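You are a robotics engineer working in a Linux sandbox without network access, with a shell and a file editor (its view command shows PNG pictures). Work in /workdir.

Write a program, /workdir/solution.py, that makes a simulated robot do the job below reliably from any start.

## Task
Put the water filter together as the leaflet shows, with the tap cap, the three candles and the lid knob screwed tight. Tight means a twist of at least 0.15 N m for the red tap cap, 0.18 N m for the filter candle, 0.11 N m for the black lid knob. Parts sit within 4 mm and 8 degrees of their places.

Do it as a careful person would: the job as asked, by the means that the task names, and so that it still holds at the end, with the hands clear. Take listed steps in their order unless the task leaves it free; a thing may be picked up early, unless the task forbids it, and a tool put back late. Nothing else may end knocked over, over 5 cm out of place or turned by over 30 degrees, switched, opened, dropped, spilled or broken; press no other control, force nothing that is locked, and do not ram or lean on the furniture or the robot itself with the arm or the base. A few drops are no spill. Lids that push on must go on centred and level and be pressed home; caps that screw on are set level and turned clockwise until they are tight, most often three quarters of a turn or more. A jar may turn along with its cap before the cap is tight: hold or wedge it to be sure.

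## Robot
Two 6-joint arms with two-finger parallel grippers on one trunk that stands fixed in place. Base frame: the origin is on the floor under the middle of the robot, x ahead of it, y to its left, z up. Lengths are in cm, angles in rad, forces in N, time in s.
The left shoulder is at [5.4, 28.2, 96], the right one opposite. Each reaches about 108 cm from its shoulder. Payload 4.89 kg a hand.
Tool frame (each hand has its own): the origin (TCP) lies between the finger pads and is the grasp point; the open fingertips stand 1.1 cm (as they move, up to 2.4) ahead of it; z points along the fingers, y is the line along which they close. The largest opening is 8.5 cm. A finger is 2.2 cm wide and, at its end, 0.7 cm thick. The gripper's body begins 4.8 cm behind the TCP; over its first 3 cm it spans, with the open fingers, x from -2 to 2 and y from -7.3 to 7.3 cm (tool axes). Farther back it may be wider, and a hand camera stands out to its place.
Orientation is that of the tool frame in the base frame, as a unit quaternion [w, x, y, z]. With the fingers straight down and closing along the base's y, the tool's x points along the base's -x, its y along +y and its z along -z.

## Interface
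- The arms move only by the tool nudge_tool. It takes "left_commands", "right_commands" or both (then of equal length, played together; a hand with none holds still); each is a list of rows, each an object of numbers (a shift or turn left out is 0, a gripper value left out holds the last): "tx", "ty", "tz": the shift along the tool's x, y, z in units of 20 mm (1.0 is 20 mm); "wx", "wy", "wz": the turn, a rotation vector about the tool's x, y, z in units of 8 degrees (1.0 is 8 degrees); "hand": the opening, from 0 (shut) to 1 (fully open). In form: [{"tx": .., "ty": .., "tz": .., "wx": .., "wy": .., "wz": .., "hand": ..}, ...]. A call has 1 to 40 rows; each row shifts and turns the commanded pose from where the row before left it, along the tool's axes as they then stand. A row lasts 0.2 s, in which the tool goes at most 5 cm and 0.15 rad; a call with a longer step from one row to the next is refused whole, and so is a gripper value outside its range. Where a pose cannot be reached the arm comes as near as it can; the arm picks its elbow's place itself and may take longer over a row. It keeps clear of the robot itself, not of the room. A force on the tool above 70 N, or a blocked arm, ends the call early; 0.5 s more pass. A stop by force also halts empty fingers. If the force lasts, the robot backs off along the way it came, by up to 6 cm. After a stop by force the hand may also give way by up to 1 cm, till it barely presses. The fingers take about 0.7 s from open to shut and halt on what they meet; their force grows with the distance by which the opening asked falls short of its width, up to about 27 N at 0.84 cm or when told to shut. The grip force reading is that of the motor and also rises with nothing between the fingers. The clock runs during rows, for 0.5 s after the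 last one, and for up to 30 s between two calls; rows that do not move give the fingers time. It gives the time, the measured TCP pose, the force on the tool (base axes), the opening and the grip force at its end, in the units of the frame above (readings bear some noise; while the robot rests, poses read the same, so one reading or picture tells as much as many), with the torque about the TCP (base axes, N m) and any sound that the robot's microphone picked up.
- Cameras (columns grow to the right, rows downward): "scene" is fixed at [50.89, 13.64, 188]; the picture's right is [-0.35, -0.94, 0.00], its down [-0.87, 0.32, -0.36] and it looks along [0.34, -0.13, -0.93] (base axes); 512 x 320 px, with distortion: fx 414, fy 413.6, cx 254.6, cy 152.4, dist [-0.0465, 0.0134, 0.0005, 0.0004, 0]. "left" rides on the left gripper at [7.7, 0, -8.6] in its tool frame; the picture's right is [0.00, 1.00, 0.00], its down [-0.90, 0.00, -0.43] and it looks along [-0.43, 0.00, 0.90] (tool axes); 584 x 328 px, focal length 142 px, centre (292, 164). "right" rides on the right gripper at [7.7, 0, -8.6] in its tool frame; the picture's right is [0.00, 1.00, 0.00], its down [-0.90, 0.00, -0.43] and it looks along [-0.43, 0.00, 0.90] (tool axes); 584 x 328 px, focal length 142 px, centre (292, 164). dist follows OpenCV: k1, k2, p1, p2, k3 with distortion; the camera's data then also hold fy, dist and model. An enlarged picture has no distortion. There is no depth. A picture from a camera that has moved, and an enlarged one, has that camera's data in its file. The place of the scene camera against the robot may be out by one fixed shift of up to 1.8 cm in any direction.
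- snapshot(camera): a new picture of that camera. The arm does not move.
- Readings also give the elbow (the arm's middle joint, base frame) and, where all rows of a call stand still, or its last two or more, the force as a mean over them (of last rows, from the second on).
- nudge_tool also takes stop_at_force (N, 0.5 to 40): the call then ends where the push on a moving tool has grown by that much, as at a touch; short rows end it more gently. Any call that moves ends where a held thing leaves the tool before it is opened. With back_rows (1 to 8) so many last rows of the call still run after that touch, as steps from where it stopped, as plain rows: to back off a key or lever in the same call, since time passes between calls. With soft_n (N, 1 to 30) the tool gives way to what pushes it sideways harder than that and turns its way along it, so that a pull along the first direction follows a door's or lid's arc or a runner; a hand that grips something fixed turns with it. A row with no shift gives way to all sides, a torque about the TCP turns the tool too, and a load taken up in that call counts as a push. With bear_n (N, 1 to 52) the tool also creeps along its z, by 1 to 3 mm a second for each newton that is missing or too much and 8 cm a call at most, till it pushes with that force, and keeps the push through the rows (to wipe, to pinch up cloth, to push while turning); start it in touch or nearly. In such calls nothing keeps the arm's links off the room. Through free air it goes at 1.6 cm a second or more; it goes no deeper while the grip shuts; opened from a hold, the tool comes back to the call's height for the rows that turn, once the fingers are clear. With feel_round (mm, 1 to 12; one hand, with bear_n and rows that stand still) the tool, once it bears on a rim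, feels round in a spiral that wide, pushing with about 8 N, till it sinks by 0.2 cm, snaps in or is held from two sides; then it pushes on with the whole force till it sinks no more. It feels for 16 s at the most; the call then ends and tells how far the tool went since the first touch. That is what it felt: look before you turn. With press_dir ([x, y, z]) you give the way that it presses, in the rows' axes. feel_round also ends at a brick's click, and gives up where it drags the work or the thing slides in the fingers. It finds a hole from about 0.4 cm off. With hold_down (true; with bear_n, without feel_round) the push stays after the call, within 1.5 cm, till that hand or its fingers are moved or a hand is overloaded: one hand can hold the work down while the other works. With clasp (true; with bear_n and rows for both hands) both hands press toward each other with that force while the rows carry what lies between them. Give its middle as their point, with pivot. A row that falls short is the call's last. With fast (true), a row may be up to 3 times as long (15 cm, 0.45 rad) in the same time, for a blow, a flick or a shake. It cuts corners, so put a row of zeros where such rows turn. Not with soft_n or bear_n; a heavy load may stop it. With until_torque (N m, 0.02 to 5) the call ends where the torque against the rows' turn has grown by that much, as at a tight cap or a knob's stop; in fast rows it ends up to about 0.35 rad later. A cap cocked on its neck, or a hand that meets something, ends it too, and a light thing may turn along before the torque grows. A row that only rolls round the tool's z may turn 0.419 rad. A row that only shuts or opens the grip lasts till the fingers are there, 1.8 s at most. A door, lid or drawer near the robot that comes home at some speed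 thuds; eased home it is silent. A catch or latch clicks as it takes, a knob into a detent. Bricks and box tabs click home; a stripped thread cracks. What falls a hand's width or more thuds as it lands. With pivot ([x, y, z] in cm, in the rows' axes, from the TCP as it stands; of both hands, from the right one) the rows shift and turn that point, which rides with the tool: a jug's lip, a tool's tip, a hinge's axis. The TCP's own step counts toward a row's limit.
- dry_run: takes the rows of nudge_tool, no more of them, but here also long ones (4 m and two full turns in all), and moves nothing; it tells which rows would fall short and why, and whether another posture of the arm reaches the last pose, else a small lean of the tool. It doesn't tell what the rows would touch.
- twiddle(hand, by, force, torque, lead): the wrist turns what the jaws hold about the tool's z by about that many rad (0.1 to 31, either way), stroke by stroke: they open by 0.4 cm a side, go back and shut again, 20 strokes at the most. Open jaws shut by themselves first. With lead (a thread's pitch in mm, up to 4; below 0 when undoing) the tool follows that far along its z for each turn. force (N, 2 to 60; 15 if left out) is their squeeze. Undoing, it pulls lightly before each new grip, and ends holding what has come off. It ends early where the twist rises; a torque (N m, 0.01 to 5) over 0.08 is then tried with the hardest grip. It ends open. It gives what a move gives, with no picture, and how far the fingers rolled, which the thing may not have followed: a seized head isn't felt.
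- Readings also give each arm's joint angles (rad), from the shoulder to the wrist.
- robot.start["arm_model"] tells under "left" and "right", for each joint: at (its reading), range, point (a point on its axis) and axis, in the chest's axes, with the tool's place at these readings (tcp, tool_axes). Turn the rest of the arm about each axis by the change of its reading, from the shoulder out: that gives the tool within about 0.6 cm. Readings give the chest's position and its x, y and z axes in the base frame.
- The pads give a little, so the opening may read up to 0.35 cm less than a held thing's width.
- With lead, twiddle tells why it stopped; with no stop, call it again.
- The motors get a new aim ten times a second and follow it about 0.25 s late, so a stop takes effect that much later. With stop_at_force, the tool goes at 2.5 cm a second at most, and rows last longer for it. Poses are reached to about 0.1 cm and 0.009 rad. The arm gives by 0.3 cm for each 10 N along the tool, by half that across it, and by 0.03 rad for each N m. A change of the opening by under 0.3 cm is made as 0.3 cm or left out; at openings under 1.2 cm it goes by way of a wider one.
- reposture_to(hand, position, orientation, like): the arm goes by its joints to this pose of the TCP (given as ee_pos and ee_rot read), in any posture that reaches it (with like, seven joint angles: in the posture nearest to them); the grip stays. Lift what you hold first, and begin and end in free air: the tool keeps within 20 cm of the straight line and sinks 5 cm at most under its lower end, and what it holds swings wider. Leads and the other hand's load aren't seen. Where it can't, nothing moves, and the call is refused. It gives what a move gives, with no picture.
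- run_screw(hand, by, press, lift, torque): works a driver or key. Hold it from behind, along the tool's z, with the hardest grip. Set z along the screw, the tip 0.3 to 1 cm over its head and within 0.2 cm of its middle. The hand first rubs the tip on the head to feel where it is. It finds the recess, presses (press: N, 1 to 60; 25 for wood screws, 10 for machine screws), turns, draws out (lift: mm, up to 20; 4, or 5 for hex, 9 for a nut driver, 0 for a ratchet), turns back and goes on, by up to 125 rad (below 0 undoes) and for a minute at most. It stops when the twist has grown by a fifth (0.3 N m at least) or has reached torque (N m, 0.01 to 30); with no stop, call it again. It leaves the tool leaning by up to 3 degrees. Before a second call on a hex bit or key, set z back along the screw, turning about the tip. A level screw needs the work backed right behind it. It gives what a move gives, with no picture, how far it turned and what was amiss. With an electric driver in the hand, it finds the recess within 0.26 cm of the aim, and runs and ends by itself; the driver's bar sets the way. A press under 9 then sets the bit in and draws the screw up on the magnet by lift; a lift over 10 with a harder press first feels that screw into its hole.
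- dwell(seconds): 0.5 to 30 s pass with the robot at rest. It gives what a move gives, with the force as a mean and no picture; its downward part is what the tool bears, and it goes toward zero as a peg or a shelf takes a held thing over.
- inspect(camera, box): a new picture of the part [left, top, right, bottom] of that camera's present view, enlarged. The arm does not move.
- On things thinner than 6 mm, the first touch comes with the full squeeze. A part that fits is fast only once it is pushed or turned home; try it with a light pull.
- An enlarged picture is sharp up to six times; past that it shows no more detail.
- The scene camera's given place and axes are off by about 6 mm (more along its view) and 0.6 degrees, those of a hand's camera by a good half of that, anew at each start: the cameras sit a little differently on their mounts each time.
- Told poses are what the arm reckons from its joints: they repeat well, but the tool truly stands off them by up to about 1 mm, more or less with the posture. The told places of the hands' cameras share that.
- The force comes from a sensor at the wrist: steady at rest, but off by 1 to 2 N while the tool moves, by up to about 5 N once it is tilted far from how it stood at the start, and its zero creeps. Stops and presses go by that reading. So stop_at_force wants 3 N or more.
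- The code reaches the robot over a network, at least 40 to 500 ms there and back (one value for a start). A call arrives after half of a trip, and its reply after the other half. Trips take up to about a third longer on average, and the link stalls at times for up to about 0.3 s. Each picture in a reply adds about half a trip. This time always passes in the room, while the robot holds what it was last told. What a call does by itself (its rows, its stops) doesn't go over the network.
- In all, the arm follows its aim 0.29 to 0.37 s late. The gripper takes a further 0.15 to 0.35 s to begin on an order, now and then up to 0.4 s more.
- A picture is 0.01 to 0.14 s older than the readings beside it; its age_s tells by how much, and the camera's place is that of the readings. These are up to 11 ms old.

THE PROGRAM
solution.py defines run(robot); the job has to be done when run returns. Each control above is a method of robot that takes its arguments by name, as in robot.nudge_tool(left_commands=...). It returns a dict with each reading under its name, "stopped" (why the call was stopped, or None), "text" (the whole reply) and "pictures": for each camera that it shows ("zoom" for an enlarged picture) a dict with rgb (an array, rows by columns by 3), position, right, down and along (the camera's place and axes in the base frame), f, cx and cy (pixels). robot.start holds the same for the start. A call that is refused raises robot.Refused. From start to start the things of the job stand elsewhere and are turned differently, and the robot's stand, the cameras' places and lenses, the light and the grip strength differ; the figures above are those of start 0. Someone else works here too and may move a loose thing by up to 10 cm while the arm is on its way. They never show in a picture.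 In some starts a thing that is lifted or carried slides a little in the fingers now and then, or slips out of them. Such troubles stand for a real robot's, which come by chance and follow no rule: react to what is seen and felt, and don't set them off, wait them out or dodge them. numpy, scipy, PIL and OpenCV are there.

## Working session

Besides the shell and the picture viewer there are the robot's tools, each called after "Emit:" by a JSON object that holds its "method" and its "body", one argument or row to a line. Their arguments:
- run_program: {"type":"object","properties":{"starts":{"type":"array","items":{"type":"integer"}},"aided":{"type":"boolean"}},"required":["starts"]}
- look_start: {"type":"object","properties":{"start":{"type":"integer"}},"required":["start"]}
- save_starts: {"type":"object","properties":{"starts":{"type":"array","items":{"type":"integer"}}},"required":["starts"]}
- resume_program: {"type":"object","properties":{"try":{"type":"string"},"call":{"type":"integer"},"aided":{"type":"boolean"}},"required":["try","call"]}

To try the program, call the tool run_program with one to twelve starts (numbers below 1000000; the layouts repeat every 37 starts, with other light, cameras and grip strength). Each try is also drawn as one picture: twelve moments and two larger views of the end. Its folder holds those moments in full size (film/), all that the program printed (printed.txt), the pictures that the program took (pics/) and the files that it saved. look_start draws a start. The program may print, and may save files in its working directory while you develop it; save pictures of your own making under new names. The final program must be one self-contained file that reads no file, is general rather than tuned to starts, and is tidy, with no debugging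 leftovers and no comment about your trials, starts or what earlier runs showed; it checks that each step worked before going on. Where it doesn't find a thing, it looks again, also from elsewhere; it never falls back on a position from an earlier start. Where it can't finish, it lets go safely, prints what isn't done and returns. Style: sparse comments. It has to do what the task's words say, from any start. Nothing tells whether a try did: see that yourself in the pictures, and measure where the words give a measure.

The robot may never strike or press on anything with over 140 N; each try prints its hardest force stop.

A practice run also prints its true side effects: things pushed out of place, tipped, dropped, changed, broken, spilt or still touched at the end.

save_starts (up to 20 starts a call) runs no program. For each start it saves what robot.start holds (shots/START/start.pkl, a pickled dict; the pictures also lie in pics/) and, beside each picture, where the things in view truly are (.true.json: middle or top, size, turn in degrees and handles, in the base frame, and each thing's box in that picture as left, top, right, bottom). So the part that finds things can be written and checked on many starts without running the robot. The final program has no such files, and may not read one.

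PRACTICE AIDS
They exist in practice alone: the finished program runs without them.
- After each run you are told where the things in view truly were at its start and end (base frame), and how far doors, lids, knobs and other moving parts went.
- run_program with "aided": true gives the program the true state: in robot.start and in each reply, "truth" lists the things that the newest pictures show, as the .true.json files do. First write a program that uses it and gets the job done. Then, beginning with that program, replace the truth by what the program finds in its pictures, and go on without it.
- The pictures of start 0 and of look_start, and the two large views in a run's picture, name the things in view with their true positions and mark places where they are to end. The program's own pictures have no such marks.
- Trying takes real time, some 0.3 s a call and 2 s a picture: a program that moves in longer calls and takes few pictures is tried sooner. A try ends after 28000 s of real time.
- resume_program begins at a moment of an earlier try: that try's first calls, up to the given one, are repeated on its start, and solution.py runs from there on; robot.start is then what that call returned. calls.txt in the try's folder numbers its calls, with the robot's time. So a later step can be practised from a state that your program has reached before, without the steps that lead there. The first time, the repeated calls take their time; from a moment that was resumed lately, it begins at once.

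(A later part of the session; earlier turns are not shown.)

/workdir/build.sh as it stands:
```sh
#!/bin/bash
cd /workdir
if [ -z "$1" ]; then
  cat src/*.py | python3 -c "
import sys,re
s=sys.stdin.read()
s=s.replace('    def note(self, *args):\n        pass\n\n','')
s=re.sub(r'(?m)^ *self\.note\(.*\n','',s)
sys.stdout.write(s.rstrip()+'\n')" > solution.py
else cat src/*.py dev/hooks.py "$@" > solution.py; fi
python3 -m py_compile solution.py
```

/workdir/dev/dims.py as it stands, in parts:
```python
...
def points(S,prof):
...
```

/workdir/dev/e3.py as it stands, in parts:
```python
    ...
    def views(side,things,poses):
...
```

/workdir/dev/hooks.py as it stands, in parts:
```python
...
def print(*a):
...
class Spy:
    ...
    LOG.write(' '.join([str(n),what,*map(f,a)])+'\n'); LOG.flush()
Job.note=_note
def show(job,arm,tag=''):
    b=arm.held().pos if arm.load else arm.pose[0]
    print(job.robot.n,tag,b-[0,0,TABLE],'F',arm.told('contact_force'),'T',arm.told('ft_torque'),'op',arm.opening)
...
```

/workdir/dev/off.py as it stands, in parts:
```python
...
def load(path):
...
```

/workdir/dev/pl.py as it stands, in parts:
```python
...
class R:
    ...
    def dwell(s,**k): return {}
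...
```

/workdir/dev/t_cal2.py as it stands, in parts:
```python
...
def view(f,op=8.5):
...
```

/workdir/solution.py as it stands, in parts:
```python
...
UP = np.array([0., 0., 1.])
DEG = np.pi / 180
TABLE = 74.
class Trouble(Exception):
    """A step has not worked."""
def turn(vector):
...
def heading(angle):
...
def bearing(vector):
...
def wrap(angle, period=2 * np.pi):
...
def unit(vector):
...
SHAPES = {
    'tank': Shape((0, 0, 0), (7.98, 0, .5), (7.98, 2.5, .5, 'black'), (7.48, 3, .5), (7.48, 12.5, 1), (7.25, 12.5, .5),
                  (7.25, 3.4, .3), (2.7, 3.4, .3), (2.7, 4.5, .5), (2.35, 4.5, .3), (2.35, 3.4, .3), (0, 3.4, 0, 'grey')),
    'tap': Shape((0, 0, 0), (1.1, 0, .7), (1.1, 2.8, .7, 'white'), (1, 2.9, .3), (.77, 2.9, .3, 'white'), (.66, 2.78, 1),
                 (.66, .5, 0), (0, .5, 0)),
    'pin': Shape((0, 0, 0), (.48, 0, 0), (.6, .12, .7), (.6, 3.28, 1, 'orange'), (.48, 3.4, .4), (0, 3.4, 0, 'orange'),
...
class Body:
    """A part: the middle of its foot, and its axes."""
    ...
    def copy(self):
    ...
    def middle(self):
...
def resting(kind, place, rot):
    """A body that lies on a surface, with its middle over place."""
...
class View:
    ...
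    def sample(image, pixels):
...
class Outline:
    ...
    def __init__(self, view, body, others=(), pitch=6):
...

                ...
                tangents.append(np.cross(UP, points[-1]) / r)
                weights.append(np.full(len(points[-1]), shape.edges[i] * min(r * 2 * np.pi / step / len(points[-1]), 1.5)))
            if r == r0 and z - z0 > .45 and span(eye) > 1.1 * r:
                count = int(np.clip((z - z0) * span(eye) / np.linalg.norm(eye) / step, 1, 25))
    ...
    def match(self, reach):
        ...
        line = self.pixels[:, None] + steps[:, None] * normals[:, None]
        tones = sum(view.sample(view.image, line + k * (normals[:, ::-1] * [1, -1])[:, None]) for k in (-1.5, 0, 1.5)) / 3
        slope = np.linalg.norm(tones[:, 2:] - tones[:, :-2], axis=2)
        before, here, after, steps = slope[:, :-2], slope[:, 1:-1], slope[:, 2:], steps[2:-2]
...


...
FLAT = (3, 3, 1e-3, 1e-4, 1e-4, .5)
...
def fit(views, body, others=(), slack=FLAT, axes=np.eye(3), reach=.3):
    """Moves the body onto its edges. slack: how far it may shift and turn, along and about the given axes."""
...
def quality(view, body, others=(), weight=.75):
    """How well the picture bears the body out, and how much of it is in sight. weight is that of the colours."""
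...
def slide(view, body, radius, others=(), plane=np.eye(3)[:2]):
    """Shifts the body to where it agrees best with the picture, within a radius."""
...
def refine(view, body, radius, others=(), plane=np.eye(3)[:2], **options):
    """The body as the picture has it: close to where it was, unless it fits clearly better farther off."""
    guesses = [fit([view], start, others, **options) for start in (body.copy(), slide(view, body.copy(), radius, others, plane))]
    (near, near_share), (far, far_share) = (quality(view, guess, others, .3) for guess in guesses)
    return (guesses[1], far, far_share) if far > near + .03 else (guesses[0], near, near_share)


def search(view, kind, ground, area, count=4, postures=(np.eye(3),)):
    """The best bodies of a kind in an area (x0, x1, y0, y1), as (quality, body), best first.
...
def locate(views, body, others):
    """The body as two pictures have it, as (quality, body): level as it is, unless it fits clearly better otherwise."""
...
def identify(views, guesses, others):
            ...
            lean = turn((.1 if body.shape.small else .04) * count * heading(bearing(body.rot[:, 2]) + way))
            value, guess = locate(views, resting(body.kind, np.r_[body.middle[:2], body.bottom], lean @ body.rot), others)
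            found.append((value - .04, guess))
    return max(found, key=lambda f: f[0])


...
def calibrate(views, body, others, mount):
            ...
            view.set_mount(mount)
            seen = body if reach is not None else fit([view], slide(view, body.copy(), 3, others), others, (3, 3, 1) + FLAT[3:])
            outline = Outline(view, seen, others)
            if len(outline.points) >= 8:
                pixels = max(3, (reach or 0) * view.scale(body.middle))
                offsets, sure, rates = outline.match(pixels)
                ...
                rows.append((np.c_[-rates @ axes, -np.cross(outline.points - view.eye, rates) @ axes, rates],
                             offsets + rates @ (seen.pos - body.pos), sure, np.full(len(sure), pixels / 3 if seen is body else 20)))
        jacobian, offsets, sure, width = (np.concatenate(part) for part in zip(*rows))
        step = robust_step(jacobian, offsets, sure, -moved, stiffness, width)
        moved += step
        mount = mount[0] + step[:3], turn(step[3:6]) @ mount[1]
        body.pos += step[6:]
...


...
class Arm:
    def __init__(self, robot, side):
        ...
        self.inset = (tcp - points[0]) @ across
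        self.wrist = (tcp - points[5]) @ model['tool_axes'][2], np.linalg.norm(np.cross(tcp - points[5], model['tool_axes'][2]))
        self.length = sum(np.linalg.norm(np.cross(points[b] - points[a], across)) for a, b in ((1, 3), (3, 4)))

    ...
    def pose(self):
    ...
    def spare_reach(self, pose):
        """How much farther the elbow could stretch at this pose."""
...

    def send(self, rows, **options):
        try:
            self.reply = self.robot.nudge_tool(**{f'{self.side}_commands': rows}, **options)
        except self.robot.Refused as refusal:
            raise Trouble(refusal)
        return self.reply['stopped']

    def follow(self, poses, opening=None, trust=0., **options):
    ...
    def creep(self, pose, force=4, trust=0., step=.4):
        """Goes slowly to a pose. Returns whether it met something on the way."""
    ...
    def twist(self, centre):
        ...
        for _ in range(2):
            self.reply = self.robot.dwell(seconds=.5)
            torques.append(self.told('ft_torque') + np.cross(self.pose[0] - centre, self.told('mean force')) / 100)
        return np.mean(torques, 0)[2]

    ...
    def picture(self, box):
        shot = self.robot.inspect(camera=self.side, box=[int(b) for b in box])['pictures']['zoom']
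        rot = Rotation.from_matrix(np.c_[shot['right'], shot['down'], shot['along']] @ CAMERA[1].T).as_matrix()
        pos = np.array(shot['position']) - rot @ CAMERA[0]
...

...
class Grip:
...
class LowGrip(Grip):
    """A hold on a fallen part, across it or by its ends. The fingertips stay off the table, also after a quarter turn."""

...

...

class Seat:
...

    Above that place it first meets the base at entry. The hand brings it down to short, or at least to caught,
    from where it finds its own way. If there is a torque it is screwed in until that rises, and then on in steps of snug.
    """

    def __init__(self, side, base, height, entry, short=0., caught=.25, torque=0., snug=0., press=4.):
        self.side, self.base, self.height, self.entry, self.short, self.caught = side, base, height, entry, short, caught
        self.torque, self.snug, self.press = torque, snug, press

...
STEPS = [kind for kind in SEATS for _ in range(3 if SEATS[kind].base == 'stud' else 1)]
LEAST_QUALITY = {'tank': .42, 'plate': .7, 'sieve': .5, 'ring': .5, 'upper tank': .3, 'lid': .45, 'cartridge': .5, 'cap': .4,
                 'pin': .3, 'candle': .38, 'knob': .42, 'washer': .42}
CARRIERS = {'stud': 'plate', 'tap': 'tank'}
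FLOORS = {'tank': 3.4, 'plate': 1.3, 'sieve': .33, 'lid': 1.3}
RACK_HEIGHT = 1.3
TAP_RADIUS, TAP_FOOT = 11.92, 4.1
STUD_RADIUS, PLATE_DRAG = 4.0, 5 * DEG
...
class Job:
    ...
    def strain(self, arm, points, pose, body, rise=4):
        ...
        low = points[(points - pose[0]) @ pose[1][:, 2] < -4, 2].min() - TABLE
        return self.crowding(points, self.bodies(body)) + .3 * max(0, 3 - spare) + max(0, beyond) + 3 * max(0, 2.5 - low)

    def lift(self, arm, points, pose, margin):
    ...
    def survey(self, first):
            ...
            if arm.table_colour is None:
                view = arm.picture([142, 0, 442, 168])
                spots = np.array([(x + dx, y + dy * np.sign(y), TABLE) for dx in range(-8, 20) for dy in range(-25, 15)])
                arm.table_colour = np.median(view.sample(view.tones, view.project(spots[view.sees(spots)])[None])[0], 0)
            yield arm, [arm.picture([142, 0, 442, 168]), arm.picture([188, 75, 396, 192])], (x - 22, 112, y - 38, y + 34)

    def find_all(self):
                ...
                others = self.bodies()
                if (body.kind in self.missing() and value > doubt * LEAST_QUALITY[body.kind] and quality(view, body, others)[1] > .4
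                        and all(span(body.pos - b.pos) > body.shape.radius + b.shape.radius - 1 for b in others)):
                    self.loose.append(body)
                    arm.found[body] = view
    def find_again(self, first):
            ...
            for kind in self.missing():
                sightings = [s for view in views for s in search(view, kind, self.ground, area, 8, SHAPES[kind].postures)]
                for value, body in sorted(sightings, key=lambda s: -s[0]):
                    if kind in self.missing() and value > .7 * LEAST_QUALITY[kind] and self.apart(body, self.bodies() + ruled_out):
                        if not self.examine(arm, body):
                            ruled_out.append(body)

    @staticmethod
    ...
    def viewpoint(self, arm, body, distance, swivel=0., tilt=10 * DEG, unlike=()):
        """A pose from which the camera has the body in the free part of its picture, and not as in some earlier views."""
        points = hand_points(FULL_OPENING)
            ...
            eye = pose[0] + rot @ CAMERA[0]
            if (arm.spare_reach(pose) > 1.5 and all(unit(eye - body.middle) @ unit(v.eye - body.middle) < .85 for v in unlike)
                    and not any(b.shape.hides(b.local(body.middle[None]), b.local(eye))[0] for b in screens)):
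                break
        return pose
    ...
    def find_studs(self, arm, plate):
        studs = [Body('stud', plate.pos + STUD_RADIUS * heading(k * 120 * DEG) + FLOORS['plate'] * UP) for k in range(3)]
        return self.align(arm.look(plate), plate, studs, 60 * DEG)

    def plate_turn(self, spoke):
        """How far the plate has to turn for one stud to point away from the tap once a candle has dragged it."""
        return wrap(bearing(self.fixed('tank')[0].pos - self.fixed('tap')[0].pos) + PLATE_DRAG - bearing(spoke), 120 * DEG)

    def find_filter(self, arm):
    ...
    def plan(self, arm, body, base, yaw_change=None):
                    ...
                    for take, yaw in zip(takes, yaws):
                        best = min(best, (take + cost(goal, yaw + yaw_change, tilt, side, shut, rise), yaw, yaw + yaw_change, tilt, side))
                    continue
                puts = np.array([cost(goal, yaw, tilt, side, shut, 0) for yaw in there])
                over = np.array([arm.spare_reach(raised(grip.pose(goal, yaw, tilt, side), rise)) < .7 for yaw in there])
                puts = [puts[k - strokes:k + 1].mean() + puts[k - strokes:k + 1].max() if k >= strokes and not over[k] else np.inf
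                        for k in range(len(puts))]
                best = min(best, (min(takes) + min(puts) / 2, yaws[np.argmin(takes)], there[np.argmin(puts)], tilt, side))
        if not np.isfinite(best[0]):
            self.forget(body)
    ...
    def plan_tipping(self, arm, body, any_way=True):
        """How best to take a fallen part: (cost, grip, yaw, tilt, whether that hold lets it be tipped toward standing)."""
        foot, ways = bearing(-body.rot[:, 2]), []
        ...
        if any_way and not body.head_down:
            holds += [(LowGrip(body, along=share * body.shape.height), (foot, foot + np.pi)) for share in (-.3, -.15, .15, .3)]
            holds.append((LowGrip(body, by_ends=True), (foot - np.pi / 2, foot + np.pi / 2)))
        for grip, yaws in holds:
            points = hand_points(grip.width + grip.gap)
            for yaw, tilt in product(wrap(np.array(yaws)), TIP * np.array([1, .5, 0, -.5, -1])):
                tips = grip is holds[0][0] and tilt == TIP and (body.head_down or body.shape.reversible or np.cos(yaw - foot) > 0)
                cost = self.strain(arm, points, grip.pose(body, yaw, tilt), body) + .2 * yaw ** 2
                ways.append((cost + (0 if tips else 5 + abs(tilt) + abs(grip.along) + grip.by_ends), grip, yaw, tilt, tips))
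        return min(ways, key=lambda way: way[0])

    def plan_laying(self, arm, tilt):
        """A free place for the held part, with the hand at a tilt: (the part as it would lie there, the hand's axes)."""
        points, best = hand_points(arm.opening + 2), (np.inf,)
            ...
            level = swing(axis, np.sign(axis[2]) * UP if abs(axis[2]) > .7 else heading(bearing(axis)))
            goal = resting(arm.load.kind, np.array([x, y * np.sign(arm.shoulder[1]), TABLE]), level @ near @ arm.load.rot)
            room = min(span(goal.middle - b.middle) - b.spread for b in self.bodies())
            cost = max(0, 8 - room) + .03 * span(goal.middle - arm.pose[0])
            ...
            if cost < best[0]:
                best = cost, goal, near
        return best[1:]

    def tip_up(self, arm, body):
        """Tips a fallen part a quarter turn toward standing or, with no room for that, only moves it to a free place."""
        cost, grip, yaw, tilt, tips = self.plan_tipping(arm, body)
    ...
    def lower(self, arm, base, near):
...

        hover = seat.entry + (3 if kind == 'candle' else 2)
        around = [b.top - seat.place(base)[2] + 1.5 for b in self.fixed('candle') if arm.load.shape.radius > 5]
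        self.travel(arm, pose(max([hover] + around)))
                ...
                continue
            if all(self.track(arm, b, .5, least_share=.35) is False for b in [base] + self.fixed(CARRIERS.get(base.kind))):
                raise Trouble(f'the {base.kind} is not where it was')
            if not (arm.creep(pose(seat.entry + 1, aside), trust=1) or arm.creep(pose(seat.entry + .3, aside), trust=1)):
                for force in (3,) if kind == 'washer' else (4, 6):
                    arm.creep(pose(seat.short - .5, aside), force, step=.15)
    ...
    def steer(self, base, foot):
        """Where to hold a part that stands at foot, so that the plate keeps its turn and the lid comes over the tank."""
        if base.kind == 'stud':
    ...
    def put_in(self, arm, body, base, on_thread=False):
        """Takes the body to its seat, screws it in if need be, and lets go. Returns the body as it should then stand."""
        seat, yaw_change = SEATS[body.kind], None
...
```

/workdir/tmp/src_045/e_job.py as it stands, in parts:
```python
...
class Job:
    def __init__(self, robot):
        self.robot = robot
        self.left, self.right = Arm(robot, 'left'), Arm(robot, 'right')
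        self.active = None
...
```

```bash
cd /workdir && cat > tmp/tidy.py <<'E'
import glob
files={f:open(f).read() for f in glob.glob('src/*.py')}
def rep(a,b):
    hit=[f for f,s in files.items() if a in s]
    assert len(hit)==1 and files[hit[0]].count(a)==1,(a,hit)
    files[hit[0]]=files[hit[0]].replace(a,b)
rep("""                  (7.25, 3.4, .3), (2.7, 3.4, .3), (2.7, 4.5, .5), (2.35, 4.5, .3), (2.35, 3.4, .3), (0, 3.4, 0, 'grey')),
""","""                  (7.25, 3.4, .3), (2.7, 3.4, .3), (2.7, 4.5, .5), (2.35, 4.5, .3), (2.35, 3.4, .3),
                  (0, 3.4, 0, 'grey')),
""")
rep("""(.77, 2.9, .3, 'white'), (.66, 2.78, 1),
                 (.66, .5, 0)""","""(.77, 2.9, .3, 'white'),
                 (.66, 2.78, 1), (.66, .5, 0)""")
rep("""                weights.append(np.full(len(points[-1]), shape.edges[i] * min(r * 2 * np.pi / step / len(points[-1]), 1.5)))
""","""                count = len(points[-1])
                weights.append(np.full(count, shape.edges[i] * min(r * 2 * np.pi / step / count, 1.5)))
""")
rep("""        tones = sum(view.sample(view.image, line + k * (normals[:, ::-1] * [1, -1])[:, None]) for k in (-1.5, 0, 1.5)) / 3
""","""        along = (normals[:, ::-1] * [1, -1])[:, None]
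        tones = sum(view.sample(view.image, line + k * along) for k in (-1.5, 0, 1.5)) / 3
""")
rep("""    guesses = [fit([view], start, others, **options) for start in (body.copy(), slide(view, body.copy(), radius, others, plane))]
""","""    seeds = body.copy(), slide(view, body.copy(), radius, others, plane)
    guesses = [fit([view], seed, others, **options) for seed in seeds]
""")
rep("""            value, guess = locate(views, resting(body.kind, np.r_[body.middle[:2], body.bottom], lean @ body.rot), others)
""","""            propped = resting(body.kind, np.r_[body.middle[:2], body.bottom], lean @ body.rot)
            value, guess = locate(views, propped, others)
""")
rep("""            seen = body if reach is not None else fit([view], slide(view, body.copy(), 3, others), others, (3, 3, 1) + FLAT[3:])
""","""            seen = body
            if reach is None:
                seen = fit([view], slide(view, body.copy(), 3, others), others, (3, 3, 1) + FLAT[3:])
""")
rep("""                             offsets + rates @ (seen.pos - body.pos), sure, np.full(len(sure), pixels / 3 if seen is body else 20)))
""","""                             offsets + rates @ (seen.pos - body.pos), sure,
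                             np.full(len(sure), pixels / 3 if seen is body else 20)))
        if not rows:
            break
""")
rep("""        self.wrist = (tcp - points[5]) @ model['tool_axes'][2], np.linalg.norm(np.cross(tcp - points[5], model['tool_axes'][2]))
""","""        hand, ahead = tcp - points[5], model['tool_axes'][2]
        self.wrist = hand @ ahead, np.linalg.norm(np.cross(hand, ahead))
""")
rep("""A hold on a fallen part, across it or by its ends. The fingertips stay off the table, also after a quarter turn.""",
    """A hold on a fallen part, across it or by its ends. The fingertips stay off the table, also once it is tipped.""")
rep("""    Above that place it first meets the base at entry. The hand brings it down to short, or at least to caught,
    from where it finds its own way. If there is a torque it is screwed in until that rises, and then on in steps of snug.
""","""    Above that place it first meets the base at entry. The hand brings it down to short, or at least to caught,
    from where it finds its own way. If there is a torque it is screwed in until that rises, then on in steps of snug.
""")
rep("""        self.side, self.base, self.height, self.entry, self.short, self.caught = side, base, height, entry, short, caught
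""","""        self.side, self.base, self.height = side, base, height
        self.entry, self.short, self.caught = entry, short, caught
""")
rep("""'lid': .45, 'cartridge': .5, 'cap': .4,
                 'pin'""","""'lid': .45, 'cartridge': .5,
                 'cap': .4, 'pin'""")
rep("""        return self.crowding(points, self.bodies(body)) + .3 * max(0, 3 - spare) + max(0, beyond) + 3 * max(0, 2.5 - low)
""","""        limits = .3 * max(0, 3 - spare) + max(0, beyond) + 3 * max(0, 2.5 - low)
        return self.crowding(points, self.bodies(body)) + limits
""")
rep("""                spots = np.array([(x + dx, y + dy * np.sign(y), TABLE) for dx in range(-8, 20) for dy in range(-25, 15)])
""","""                spots = np.array([(x + a, y + b * np.sign(y), TABLE) for a in range(-8, 20) for b in range(-25, 15)])
""")
rep("""            yield arm, [arm.picture([142, 0, 442, 168]), arm.picture([188, 75, 396, 192])], (x - 22, 112, y - 38, y + 34)
""","""            yield arm, [arm.picture(WIDE_BOX), arm.picture(NARROW_BOX)], (x - 22, 112, y - 38, y + 34)
""")
rep("view = arm.picture([142, 0, 442, 168])","view = arm.picture(WIDE_BOX)")
rep("RACK_HEIGHT = 1.3\n","WIDE_BOX, NARROW_BOX = (142, 0, 442, 168), (188, 75, 396, 192)\nRACK_HEIGHT = 1.3\n")
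rep("""                if (body.kind in self.missing() and value > doubt * LEAST_QUALITY[body.kind] and quality(view, body, others)[1] > .4
""","""                if (body.kind in self.missing() and value > doubt * LEAST_QUALITY[body.kind]
                        and quality(view, body, others)[1] > .4
""")
rep("""                sightings = [s for view in views for s in search(view, kind, self.ground, area, 8, SHAPES[kind].postures)]
""","""                postures = SHAPES[kind].postures
                sightings = [s for view in views for s in search(view, kind, self.ground, area, 8, postures)]
""")
rep("""                    if kind in self.missing() and value > .7 * LEAST_QUALITY[kind] and self.apart(body, self.bodies() + ruled_out):
                        if not self.examine(arm, body):
                            ruled_out.append(body)
""","""                    likely = value > .7 * LEAST_QUALITY[kind] and self.apart(body, self.bodies() + ruled_out)
                    if likely and kind in self.missing() and not self.examine(arm, body):
                        ruled_out.append(body)
""")
rep("""A pose from which the camera has the body in the free part of its picture, and not as in some earlier views.""",
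    """A pose from which the camera has the body in the free part of its picture, unlike some earlier views.""")
rep("""            if (arm.spare_reach(pose) > 1.5 and all(unit(eye - body.middle) @ unit(v.eye - body.middle) < .85 for v in unlike)
""","""            if (arm.spare_reach(pose) > 1.5
                    and all(unit(eye - body.middle) @ unit(v.eye - body.middle) < .85 for v in unlike)
""")
rep("""        studs = [Body('stud', plate.pos + STUD_RADIUS * heading(k * 120 * DEG) + FLOORS['plate'] * UP) for k in range(3)]
""","""        floor = plate.pos + FLOORS['plate'] * UP
        studs = [Body('stud', floor + STUD_RADIUS * heading(k * 120 * DEG)) for k in range(3)]
""")
rep("""        return wrap(bearing(self.fixed('tank')[0].pos - self.fixed('tap')[0].pos) + PLATE_DRAG - bearing(spoke), 120 * DEG)
""","""        tank, tap = self.fixed('tank', 'tap')
        return wrap(bearing(tank.pos - tap.pos) + PLATE_DRAG - bearing(spoke), 120 * DEG)
""")
rep("""                        best = min(best, (take + cost(goal, yaw + yaw_change, tilt, side, shut, rise), yaw, yaw + yaw_change, tilt, side))
""","""                        put = cost(goal, yaw + yaw_change, tilt, side, shut, rise)
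                        best = min(best, (take + put, yaw, yaw + yaw_change, tilt, side))
""")
rep("""                puts = [puts[k - strokes:k + 1].mean() + puts[k - strokes:k + 1].max() if k >= strokes and not over[k] else np.inf
                        for k in range(len(puts))]
                best = min(best, (min(takes) + min(puts) / 2, yaws[np.argmin(takes)], there[np.argmin(puts)], tilt, side))
""","""                puts = [(puts[k - strokes:k + 1].mean() + puts[k - strokes:k + 1].max()) / 2
                        if k >= strokes and not over[k] else np.inf for k in range(len(puts))]
                best = min(best, (min(takes) + min(puts), yaws[np.argmin(takes)], there[np.argmin(puts)], tilt, side))
""")
rep("""How best to take a fallen part: (cost, grip, yaw, tilt, whether that hold lets it be tipped toward standing).""",
    """How best to take a fallen part: (cost, grip, yaw, tilt, whether it can then be tipped toward standing).""")
rep("""            holds += [(LowGrip(body, along=share * body.shape.height), (foot, foot + np.pi)) for share in (-.3, -.15, .15, .3)]
""","""            holds += [(LowGrip(body, along=share * body.shape.height), (foot, foot + np.pi))
                      for share in (-.3, -.15, .15, .3)]
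""")
rep("""                tips = grip is holds[0][0] and tilt == TIP and (body.head_down or body.shape.reversible or np.cos(yaw - foot) > 0)
                cost = self.strain(arm, points, grip.pose(body, yaw, tilt), body) + .2 * yaw ** 2
                ways.append((cost + (0 if tips else 5 + abs(tilt) + abs(grip.along) + grip.by_ends), grip, yaw, tilt, tips))
""","""                right_way = body.head_down or body.shape.reversible or np.cos(yaw - foot) > 0
                tips = grip is holds[0][0] and tilt == TIP and right_way
                cost = self.strain(arm, points, grip.pose(body, yaw, tilt), body) + .2 * yaw ** 2
                cost += 0 if tips else 5 + abs(tilt) + abs(grip.along) + grip.by_ends
                ways.append((cost, grip, yaw, tilt, tips))
""")
rep("""A free place for the held part, with the hand at a tilt: (the part as it would lie there, the hand's axes).""",
    """A free place for the held part, with the hand at a tilt: (the part lying there, the hand's axes).""")
rep("""            goal = resting(arm.load.kind, np.array([x, y * np.sign(arm.shoulder[1]), TABLE]), level @ near @ arm.load.rot)
""","""            place = np.array([x, y * np.sign(arm.shoulder[1]), TABLE])
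            goal = resting(arm.load.kind, place, level @ near @ arm.load.rot)
""")
rep("""                best = cost, goal, near
""","""                best = cost, goal, near
        if not np.isfinite(best[0]):
            raise Trouble(f'there is no free place for the {arm.load.kind}')
""")
rep("""Tips a fallen part a quarter turn toward standing or, with no room for that, only moves it to a free place.""",
    """Tips a fallen part a quarter turn toward standing or, with no room for that, moves it to a free place.""")
rep("""            if all(self.track(arm, b, .5, least_share=.35) is False for b in [base] + self.fixed(CARRIERS.get(base.kind))):
""","""            if all(self.track(arm, b, .5, least_share=.35) is False for b in landmarks):
""")
rep("""        hover = seat.entry + (3 if kind == 'candle' else 2)
""","""        hover, landmarks = seat.entry + (3 if kind == 'candle' else 2), [base] + self.fixed(CARRIERS.get(base.kind))
""")
rep("""            if not (arm.creep(pose(seat.entry + 1, aside), trust=1) or arm.creep(pose(seat.entry + .3, aside), trust=1)):
""","""            if not any(arm.creep(pose(seat.entry + height, aside), trust=1) for height in (1, .3)):
""")
rep("""Where to hold a part that stands at foot, so that the plate keeps its turn and the lid comes over the tank.""",
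    """Where to hold a part that stands at foot, so that the plate keeps its turn and the lid is over the tank.""")
rep("""Takes the body to its seat, screws it in if need be, and lets go. Returns the body as it should then stand.""",
    """Takes the body to its seat, screws it in if need be, and lets go. Returns it as it should then stand.""")
# a refused picture is a setback like any other
rep("""        shot = self.robot.inspect(camera=self.side, box=[int(b) for b in box])['pictures']['zoom']
""","""        shot = self.ask('inspect', camera=self.side, box=[int(b) for b in box])['pictures']['zoom']
""")
rep("""    def send(self, rows, **options):
        try:
            self.reply = self.robot.nudge_tool(**{f'{self.side}_commands': rows}, **options)
        except self.robot.Refused as refusal:
            raise Trouble(refusal)
        return self.reply['stopped']
""","""    def ask(self, control, **arguments):
        try:
            return getattr(self.robot, control)(**arguments)
        except self.robot.Refused as refusal:
            raise Trouble(refusal)

    def send(self, rows, **options):
        self.reply = self.ask('nudge_tool', **{f'{self.side}_commands': rows}, **options)
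        return self.reply['stopped']
""")
rep("""            self.reply = self.robot.dwell(seconds=.5)
""","""            self.reply = self.ask('dwell', seconds=.5)
""")
for f,s in files.items(): open(f,'w').write(s)
E
python3 tmp/tidy.py && ./build.sh && awk 'length>120 {print FNR": "length": "$0}' solution.py; grep -n "self.robot" solution.py; diff -r tmp/src_045 src | grep -c '^[<>]'
```

```text
602:        self.robot, self.side = robot, side
663:            return getattr(self.robot, control)(**arguments)
664:        except self.robot.Refused as refusal:
875:        self.robot = robot
125
```

```bash
cd /workdir && python3 - <<'E'
s=open('src/e_job.py').read()
a="""        self.robot = robot
        self.left, self.right"""
assert s.count(a)==1
open('src/e_job.py','w').write(s.replace(a,"        self.left, self.right"))
h=open('dev/hooks.py').read()
open('dev/hooks.py','w').write(h.replace("Job.note=_note\n","Job.note=_note\nJob.robot=property(lambda self: self.left.robot)\n"))
E
./build.sh && cp solution.py tmp/solution_046.py && sed -n 868,884p solution.py && python3 -c "
import solution; print('ok')"
```

```text
SOFTNESS = .055
SURE = .38
ATTEMPTS = 5


class Job:
    def __init__(self, robot):
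        self.left, self.right = Arm(robot, 'left'), Arm(robot, 'right')
        self.active = None
        self.loose, self.built = [], []
        self.rack = 0.
        self.grip = self.origin = self.let_go = None
        self.done = self.failures = 0

    # ---- the room

    def bodies(self, *without):
ok
```

Emit:
{"method": "run_program", "body": {
  "starts": [112,125]
}}

```text
start 112: the program ran to its end; ended at 1484 s after 654 calls; force stops 0; side effects: none; picture: runs/046_start112/film.png
truly, at the start (base frame, cm): steel lower tank middle [84.6, -2.7, 80.2], turned -91.0 degrees; orange valve pin middle [69.3, -10.8, 75.7], turned -69.0 degrees; mineral cartridge middle [67.4, -23.6, 77.4], turned -84.0 degrees; candle plate middle [93.5, 19.1, 75.6], turned -95.0 degrees; black washer middle [97.4, 34.0, 75.5], turned -86.0 degrees; black washer middle [90.9, 33.5, 75.5], turned -86.0 degrees; black washer middle [84.4, 32.9, 75.5], turned -86.0 degrees; yellow sealing ring middle [69.4, 36.0, 74.4], turned -93.0 degrees; clear upper tank middle [75.3, -45.3, 79.0], turned -89.0 degrees; blue sieve middle [94.1, -21.8, 74.9], turned -86.0 degrees; steel lid middle [72.3, 16.4, 76.1], turned -99.0 degrees; red tap cap middle [79.2, -23.7, 75.5], turned -119.0 degrees; filter candle middle [81.5, -15.4, 77.6], turned -94.0 degrees; filter candle middle [73.5, -20.6, 77.6], turned -84.0 degrees; filter candle middle [76.3, -31.3, 77.6], turned -112.0 degrees; black lid knob middle [91.6, -37.5, 75.2], turned -70.0 degrees
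truly, at the end (base frame, cm): steel lower tank middle [84.3, -2.9, 80.2], turned -93.0 degrees; orange valve pin middle [74.9, -2.4, 80.3], turned -65.0 degrees; mineral cartridge middle [86.9, -3.0, 80.8], turned -74.0 degrees; candle plate middle [86.9, -3.0, 87.3], turned -97.0 degrees; black washer middle [85.3, 0.7, 87.2], turned -162.0 degrees; black washer middle [84.5, -6.2, 87.2], turned 164.0 degrees; black washer middle [90.9, -3.5, 87.2], turned -102.0 degrees; yellow sealing ring middle [86.8, -3.0, 87.4], turned 169.0 degrees; clear upper tank middle [86.8, -3.0, 92.9], turned -109.0 degrees; blue sieve middle [86.7, -2.9, 97.4], turned -79.0 degrees; steel lid middle [86.7, -3.0, 99.7], turned -124.0 degrees; red tap cap middle [74.9, -2.4, 81.0], turned 155.0 degrees; filter candle middle [84.5, -6.2, 91.1], turned -93.0 degrees; filter candle middle [90.9, -3.4, 91.1], turned -43.0 degrees; filter candle middle [85.3, 0.7, 91.1], turned -18.0 degrees; black lid knob middle [86.7, -3.0, 101.7], turned -10.0 degrees
The filter is put together.

start 125: the program ran to its end; ended at 1470 s after 691 calls; force stops 0; side effects: none; picture: runs/046_start125/film.png
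truly, at the start (base frame, cm): steel lower tank middle [86.5, -1.6, 80.2], turned -89.0 degrees; orange valve pin middle [61.6, -4.3, 75.7], turned -79.0 degrees; mineral cartridge middle [66.9, -28.6, 77.4], turned -96.0 degrees; candle plate middle [94.0, 19.3, 75.6], turned -100.0 degrees; black washer middle [102.8, 35.4, 75.5], turned -84.0 degrees; black washer middle [96.3, 34.8, 75.5], turned -84.0 degrees; black washer middle [89.9, 34.1, 75.5], turned -84.0 degrees; yellow sealing ring middle [72.4, 38.2, 74.4], turned -76.0 degrees; clear upper tank middle [73.3, -47.0, 79.0], turned -120.0 degrees; blue sieve middle [91.5, -23.3, 74.9], turned -86.0 degrees; steel lid middle [74.3, 17.7, 76.1], turned -87.0 degrees; red tap cap middle [68.2, -5.1, 75.5], turned -109.0 degrees; filter candle middle [79.0, -14.2, 77.6], turned -122.0 degrees; filter candle middle [78.8, -22.3, 77.6], turned -118.0 degrees; filter candle middle [78.8, -30.9, 77.6], turned -85.0 degrees; black lid knob middle [95.6, -36.4, 75.2], turned -95.0 degrees
truly, at the end (base frame, cm): steel lower tank middle [93.4, -7.5, 80.2], turned -90.0 degrees; orange valve pin middle [84.0, -7.5, 80.3], turned -90.0 degrees; mineral cartridge middle [95.9, -7.4, 80.8], turned -85.0 degrees; candle plate middle [96.0, -7.4, 87.3], turned -91.0 degrees; black washer middle [94.2, -3.9, 87.2], turned -148.0 degrees; black washer middle [94.0, -10.8, 87.2], turned 174.0 degrees; black washer middle [100.0, -7.5, 87.2], turned -120.0 degrees; yellow sealing ring middle [95.9, -7.5, 87.4], turned -135.0 degrees; clear upper tank middle [95.9, -7.5, 92.9], turned -111.0 degrees; blue sieve middle [95.9, -7.5, 97.4], turned -92.0 degrees; steel lid middle [95.9, -7.6, 99.7], turned -111.0 degrees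; red tap cap middle [84.0, -7.5, 81.0], turned -124.0 degrees; filter candle middle [94.0, -10.8, 91.1], turned -58.0 degrees; filter candle middle [100.0, -7.5, 91.1], turned -74.0 degrees; filter candle middle [94.1, -3.9, 91.1], turned -28.0 degrees; black lid knob middle [95.9, -7.6, 101.7], turned -39.0 degrees
Setback: the washer does not sit in its place.
Setback: the washer does not sit in its place.
Setback: the washer does not sit in its place.
The filter is put together.
```

View /workdir/runs/046_start125/film.png

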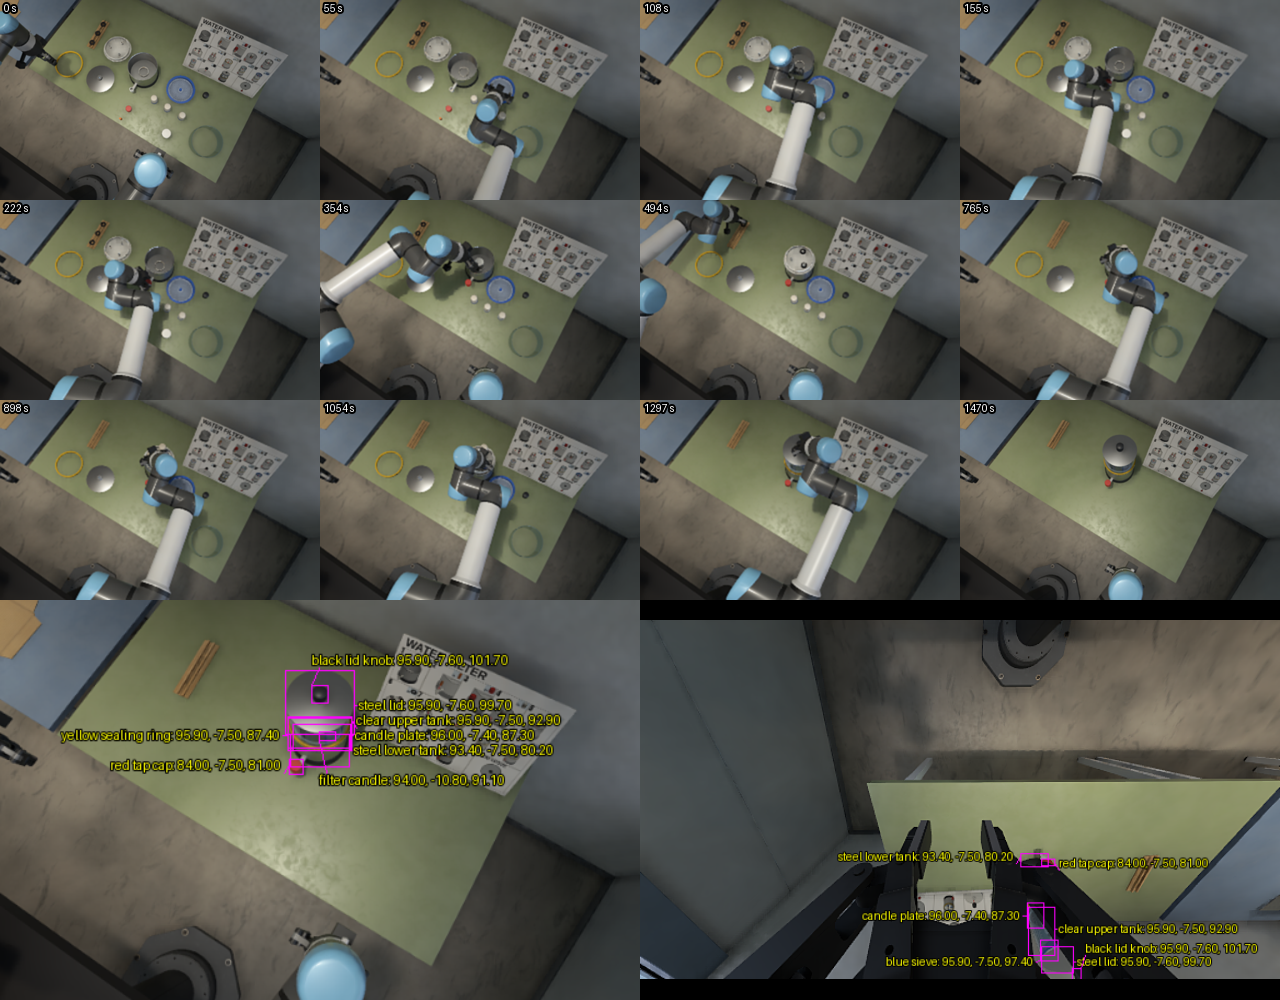

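```bash
cd /workdir && ls runs/046_start125 | head; ls runs/046_start125/pics | wc -l; sed -n 195,320p runs/046_start125/calls.txt | awk '{printf "%s:%s:%s ", $1,$2,substr($4,1,4)}'
```

```text
calls.txt
film
film.png
pics
printed.txt
solution.py
394
195:390.2:nudg 196:390.3:insp 197:390.7:insp 198:395.0:nudg 199:395.1:insp 200:395.5:insp 201:397.3:nudg 202:398.9:nudg 203:400.9:nudg 204:401.0:insp 205:403.2:nudg 206:405.2:nudg 207:405.3:insp 208:411.1:nudg 209:411.2:insp 210:412.4:nudg 211:412.5:insp 212:414.1:nudg 213:415.2:nudg 214:417.2:nudg 215:418.6:nudg 216:420.5:nudg 217:420.7:insp 218:423.0:nudg 219:424.8:nudg 220:425.0:insp 221:425.7:insp 222:428.1:nudg 223:429.9:nudg 224:430.0:insp 225:430.8:insp 226:433.1:nudg 227:434.9:nudg 228:435.0:insp 229:435.7:insp 230:437.5:nudg 231:437.7:insp 232:438.0:insp 233:442.2:nudg 234:442.4:insp 235:442.6:insp 236:444.4:nudg 237:446.4:nudg 238:446.5:insp 239:448.9:nudg 240:450.9:nudg 241:451.0:insp 242:457.0:nudg 243:457.1:insp 244:458.3:nudg 245:458.4:insp 246:460.0:nudg 247:461.4:nudg 248:463.1:nudg 249:465.3:nudg 250:465.4:insp 251:467.6:nudg 252:467.8:insp 253:469.3:nudg 254:470.5:nudg 255:472.4:nudg 256:474.6:nudg 257:474.7:insp 258:476.9:nudg 259:477.0:insp 260:478.6:nudg 261:479.8:nudg 262:481.7:nudg 263:483.0:nudg 264:485.0:nudg 265:485.1:insp 266:488.7:nudg 267:488.9:insp 268:489.3:insp 269:493.7:nudg 270:493.9:insp 271:495.7:nudg 272:497.6:nudg 273:497.8:insp 274:500.2:nudg 275:502.1:nudg 276:502.3:insp 277:507.8:nudg 278:508.0:insp 279:509.3:nudg 280:509.5:insp 281:511.0:nudg 282:512.2:nudg 283:515.2:nudg 284:517.2:nudg 285:519.2:nudg 286:519.3:insp 287:524.3:nudg 288:528.7:nudg 289:528.9:insp 290:529.2:insp 291:532.7:nudg 292:532.8:insp 293:533.2:insp 294:535.2:nudg 295:538.4:nudg 296:538.5:insp 297:540.9:nudg 298:542.8:nudg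 299:543.0:insp 300:547.7:nudg 301:547.8:insp 302:549.0:nudg 303:549.1:insp 304:551.3:nudg 305:552.5:nudg 306:555.2:nudg 307:558.8:nudg 308:562.9:nudg 309:563.0:insp 310:564.2:nudg 311:568.2:nudg 312:572.4:nudg 313:572.5:insp 314:573.7:nudg 315:577.7:nudg 316:581.6:nudg 317:586.0:nudg 318:590.2:nudg 319:594.1:nudg 320:598.7:nudg 
```

```bash
cd /workdir && cat > dev/upto.py <<'E'
STEPS_ALL=STEPS
def run(robot):
    job=Job(Spy(robot))
    job.prepare()
    for kind in STEPS[:7]:
        job.note('step',kind); job.persist(job.fit_part,kind,job.base_for(kind)); job.done+=1
        if kind=='plate': job.persist(job.note_studs)
E
./build.sh dev/upto.py
```

```text
(no output)
```

Emit:
{"method": "run_program", "body": {
  "starts": [125],
  "aided": true
}}

```text
start 125: the program ran to its end; ended at 480 s after 255 calls; force stops 0; side effects: none; picture: runs/047_start125/film.png
truly, at the start (base frame, cm): steel lower tank middle [86.5, -1.6, 80.2], turned -89.0 degrees; orange valve pin middle [61.6, -4.3, 75.7], turned -79.0 degrees; mineral cartridge middle [66.9, -28.6, 77.4], turned -96.0 degrees; candle plate middle [94.0, 19.3, 75.6], turned -100.0 degrees; black washer middle [102.8, 35.4, 75.5], turned -84.0 degrees; black washer middle [96.3, 34.8, 75.5], turned -84.0 degrees; black washer middle [89.9, 34.1, 75.5], turned -84.0 degrees; yellow sealing ring middle [72.4, 38.2, 74.4], turned -76.0 degrees; clear upper tank middle [73.3, -47.0, 79.0], turned -120.0 degrees; blue sieve middle [91.5, -23.3, 74.9], turned -86.0 degrees; steel lid middle [74.3, 17.7, 76.1], turned -87.0 degrees; red tap cap middle [68.2, -5.1, 75.5], turned -109.0 degrees; filter candle middle [79.0, -14.2, 77.6], turned -122.0 degrees; filter candle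 middle [78.8, -22.3, 77.6], turned -118.0 degrees; filter candle middle [78.8, -30.9, 77.6], turned -85.0 degrees; black lid knob middle [95.6, -36.4, 75.2], turned -95.0 degrees
truly, at the end (base frame, cm): steel lower tank middle [86.2, -1.8, 80.2], turned -88.0 degrees; orange valve pin middle [76.8, -2.2, 80.3], turned -83.0 degrees; mineral cartridge middle [88.7, -1.6, 80.8], turned -78.0 degrees; candle plate middle [88.7, -1.7, 87.3], turned -83.0 degrees; black washer middle [86.3, 1.5, 87.2], turned -138.0 degrees; black washer middle [87.1, -5.4, 87.2], turned -173.0 degrees; black washer middle [92.7, -1.2, 87.2], turned -88.0 degrees; yellow sealing ring middle [72.4, 38.2, 74.4], turned -76.0 degrees; clear upper tank middle [73.3, -47.0, 79.0], turned -120.0 degrees; blue sieve middle [91.5, -23.3, 74.9], turned -86.0 degrees; steel lid middle [74.3, 17.7, 76.1], turned -87.0 degrees; red tap cap middle [76.8, -2.2, 81.0], turned -140.0 degrees; filter candle middle [79.0, -14.2, 77.6], turned -122.0 degrees; filter candle middle [78.8, -22.3, 77.6], turned -118.0 degrees; filter candle middle [78.8, -30.9, 77.6], turned -85.0 degrees; black lid knob middle [95.6, -36.4, 75.2], turned -95.0 degrees
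```

```bash
cd /workdir && ls runs/046_start125/pics | sed -n 1,8p; ls runs/046_start125/pics | grep -E "^2[0-3]" | tr '\n' ' '; cat tmp/mont.py
```

```text
000_left.json
000_left.png
000_right.json
000_right.png
000_scene.json
000_scene.png
005_zoom.json
005_zoom.png
203_zoom.json 203_zoom.png 205_zoom.json 205_zoom.png 206_zoom.json 206_zoom.png 208_zoom.json 208_zoom.png 209_zoom.json 209_zoom.png 212_zoom.json 212_zoom.png 215_zoom.json 215_zoom.png 218_zoom.json 218_zoom.png 220_zoom.json 220_zoom.png 226_zoom.json 226_zoom.png 228_zoom.json 228_zoom.png 229_zoom.json 229_zoom.png 231_zoom.json 231_zoom.png 232_zoom.json 232_zoom.png 235_zoom.json 235_zoom.png 236_zoom.json 236_zoom.png import cv2, numpy as np, sys
def mont(files, cols, out, scale=1, labels=None):
    ims=[cv2.imread(f) if isinstance(f,str) else f for f in files]
    h=max(i.shape[0] for i in ims); w=max(i.shape[1] for i in ims)
    rows=(len(ims)+cols-1)//cols
    M=np.zeros((rows*h,cols*w,3),np.uint8)
    for k,i in enumerate(ims):
        i=i.copy()
        if labels: cv2.putText(i,str(labels[k]),(4,16),0,0.55,(0,255,255),1)
        M[k//cols*h:k//cols*h+i.shape[0],k%cols*w:k%cols*w+i.shape[1]]=i
    if scale!=1: M=cv2.resize(M,None,fx=scale,fy=scale,interpolation=cv2.INTER_AREA if scale<1 else cv2.INTER_CUBIC)
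    cv2.imwrite(out,M)
if __name__=='__main__':
    mont(sys.argv[4:],int(sys.argv[2]),sys.argv[1],float(sys.argv[3]),labels=[f.split('/')[-1] for f in sys.argv[4:]])
```

```bash
cd /workdir && P=runs/046_start125/pics; python3 tmp/mont.py tmp/m.png 3 1 $P/{212,215,218,220,226,228,229,231,232,235,236}_zoom.png
```

```text
(no output)
```

View /workdir/tmp/m.png

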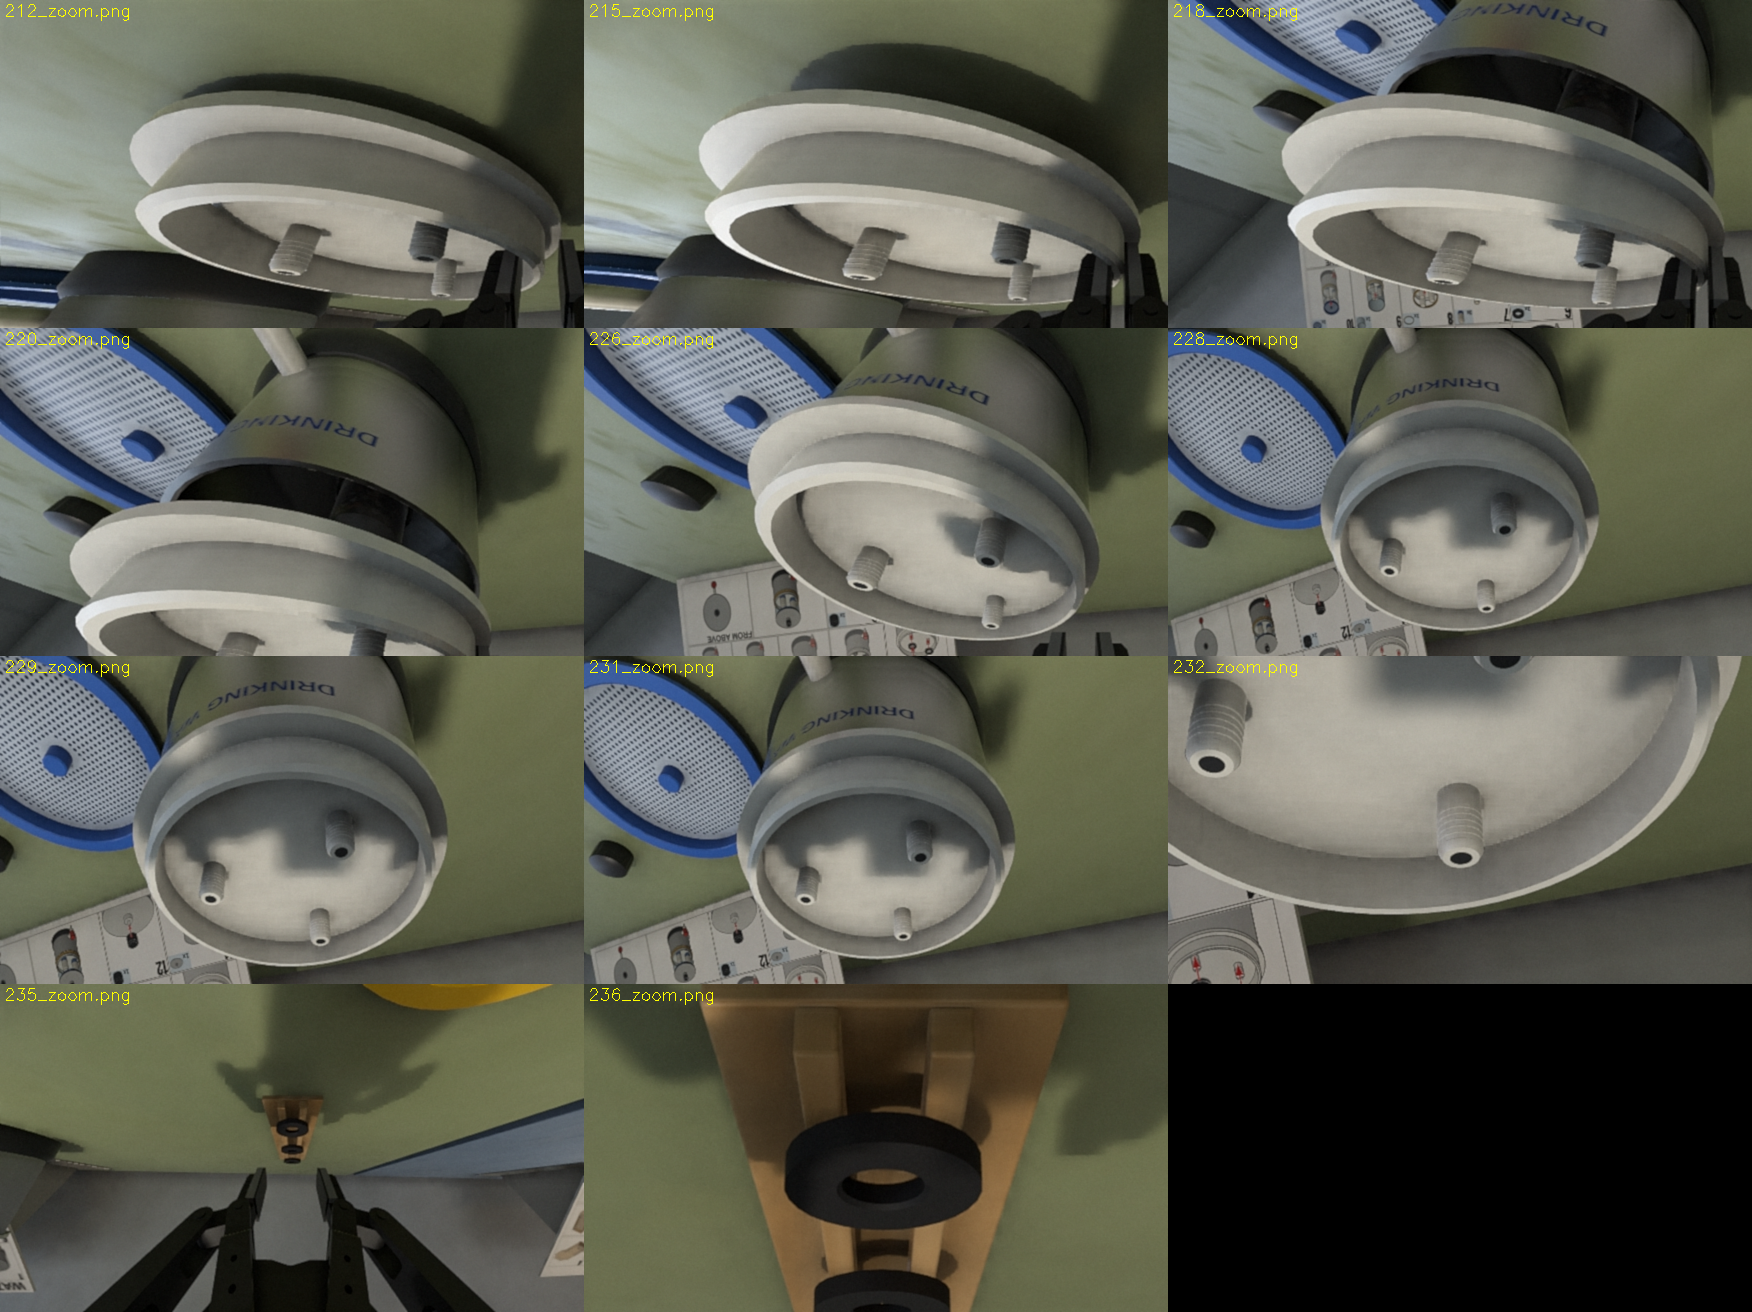

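```bash
cd /workdir && P=runs/046_start125/pics; L=$(ls $P/*_zoom.png | awk -F/ '{n=$NF+0; if(n>236 && n<285) print}' | head -18); python3 tmp/mont.py tmp/m.png 4 .75 $L
```

```text
(no output)
```

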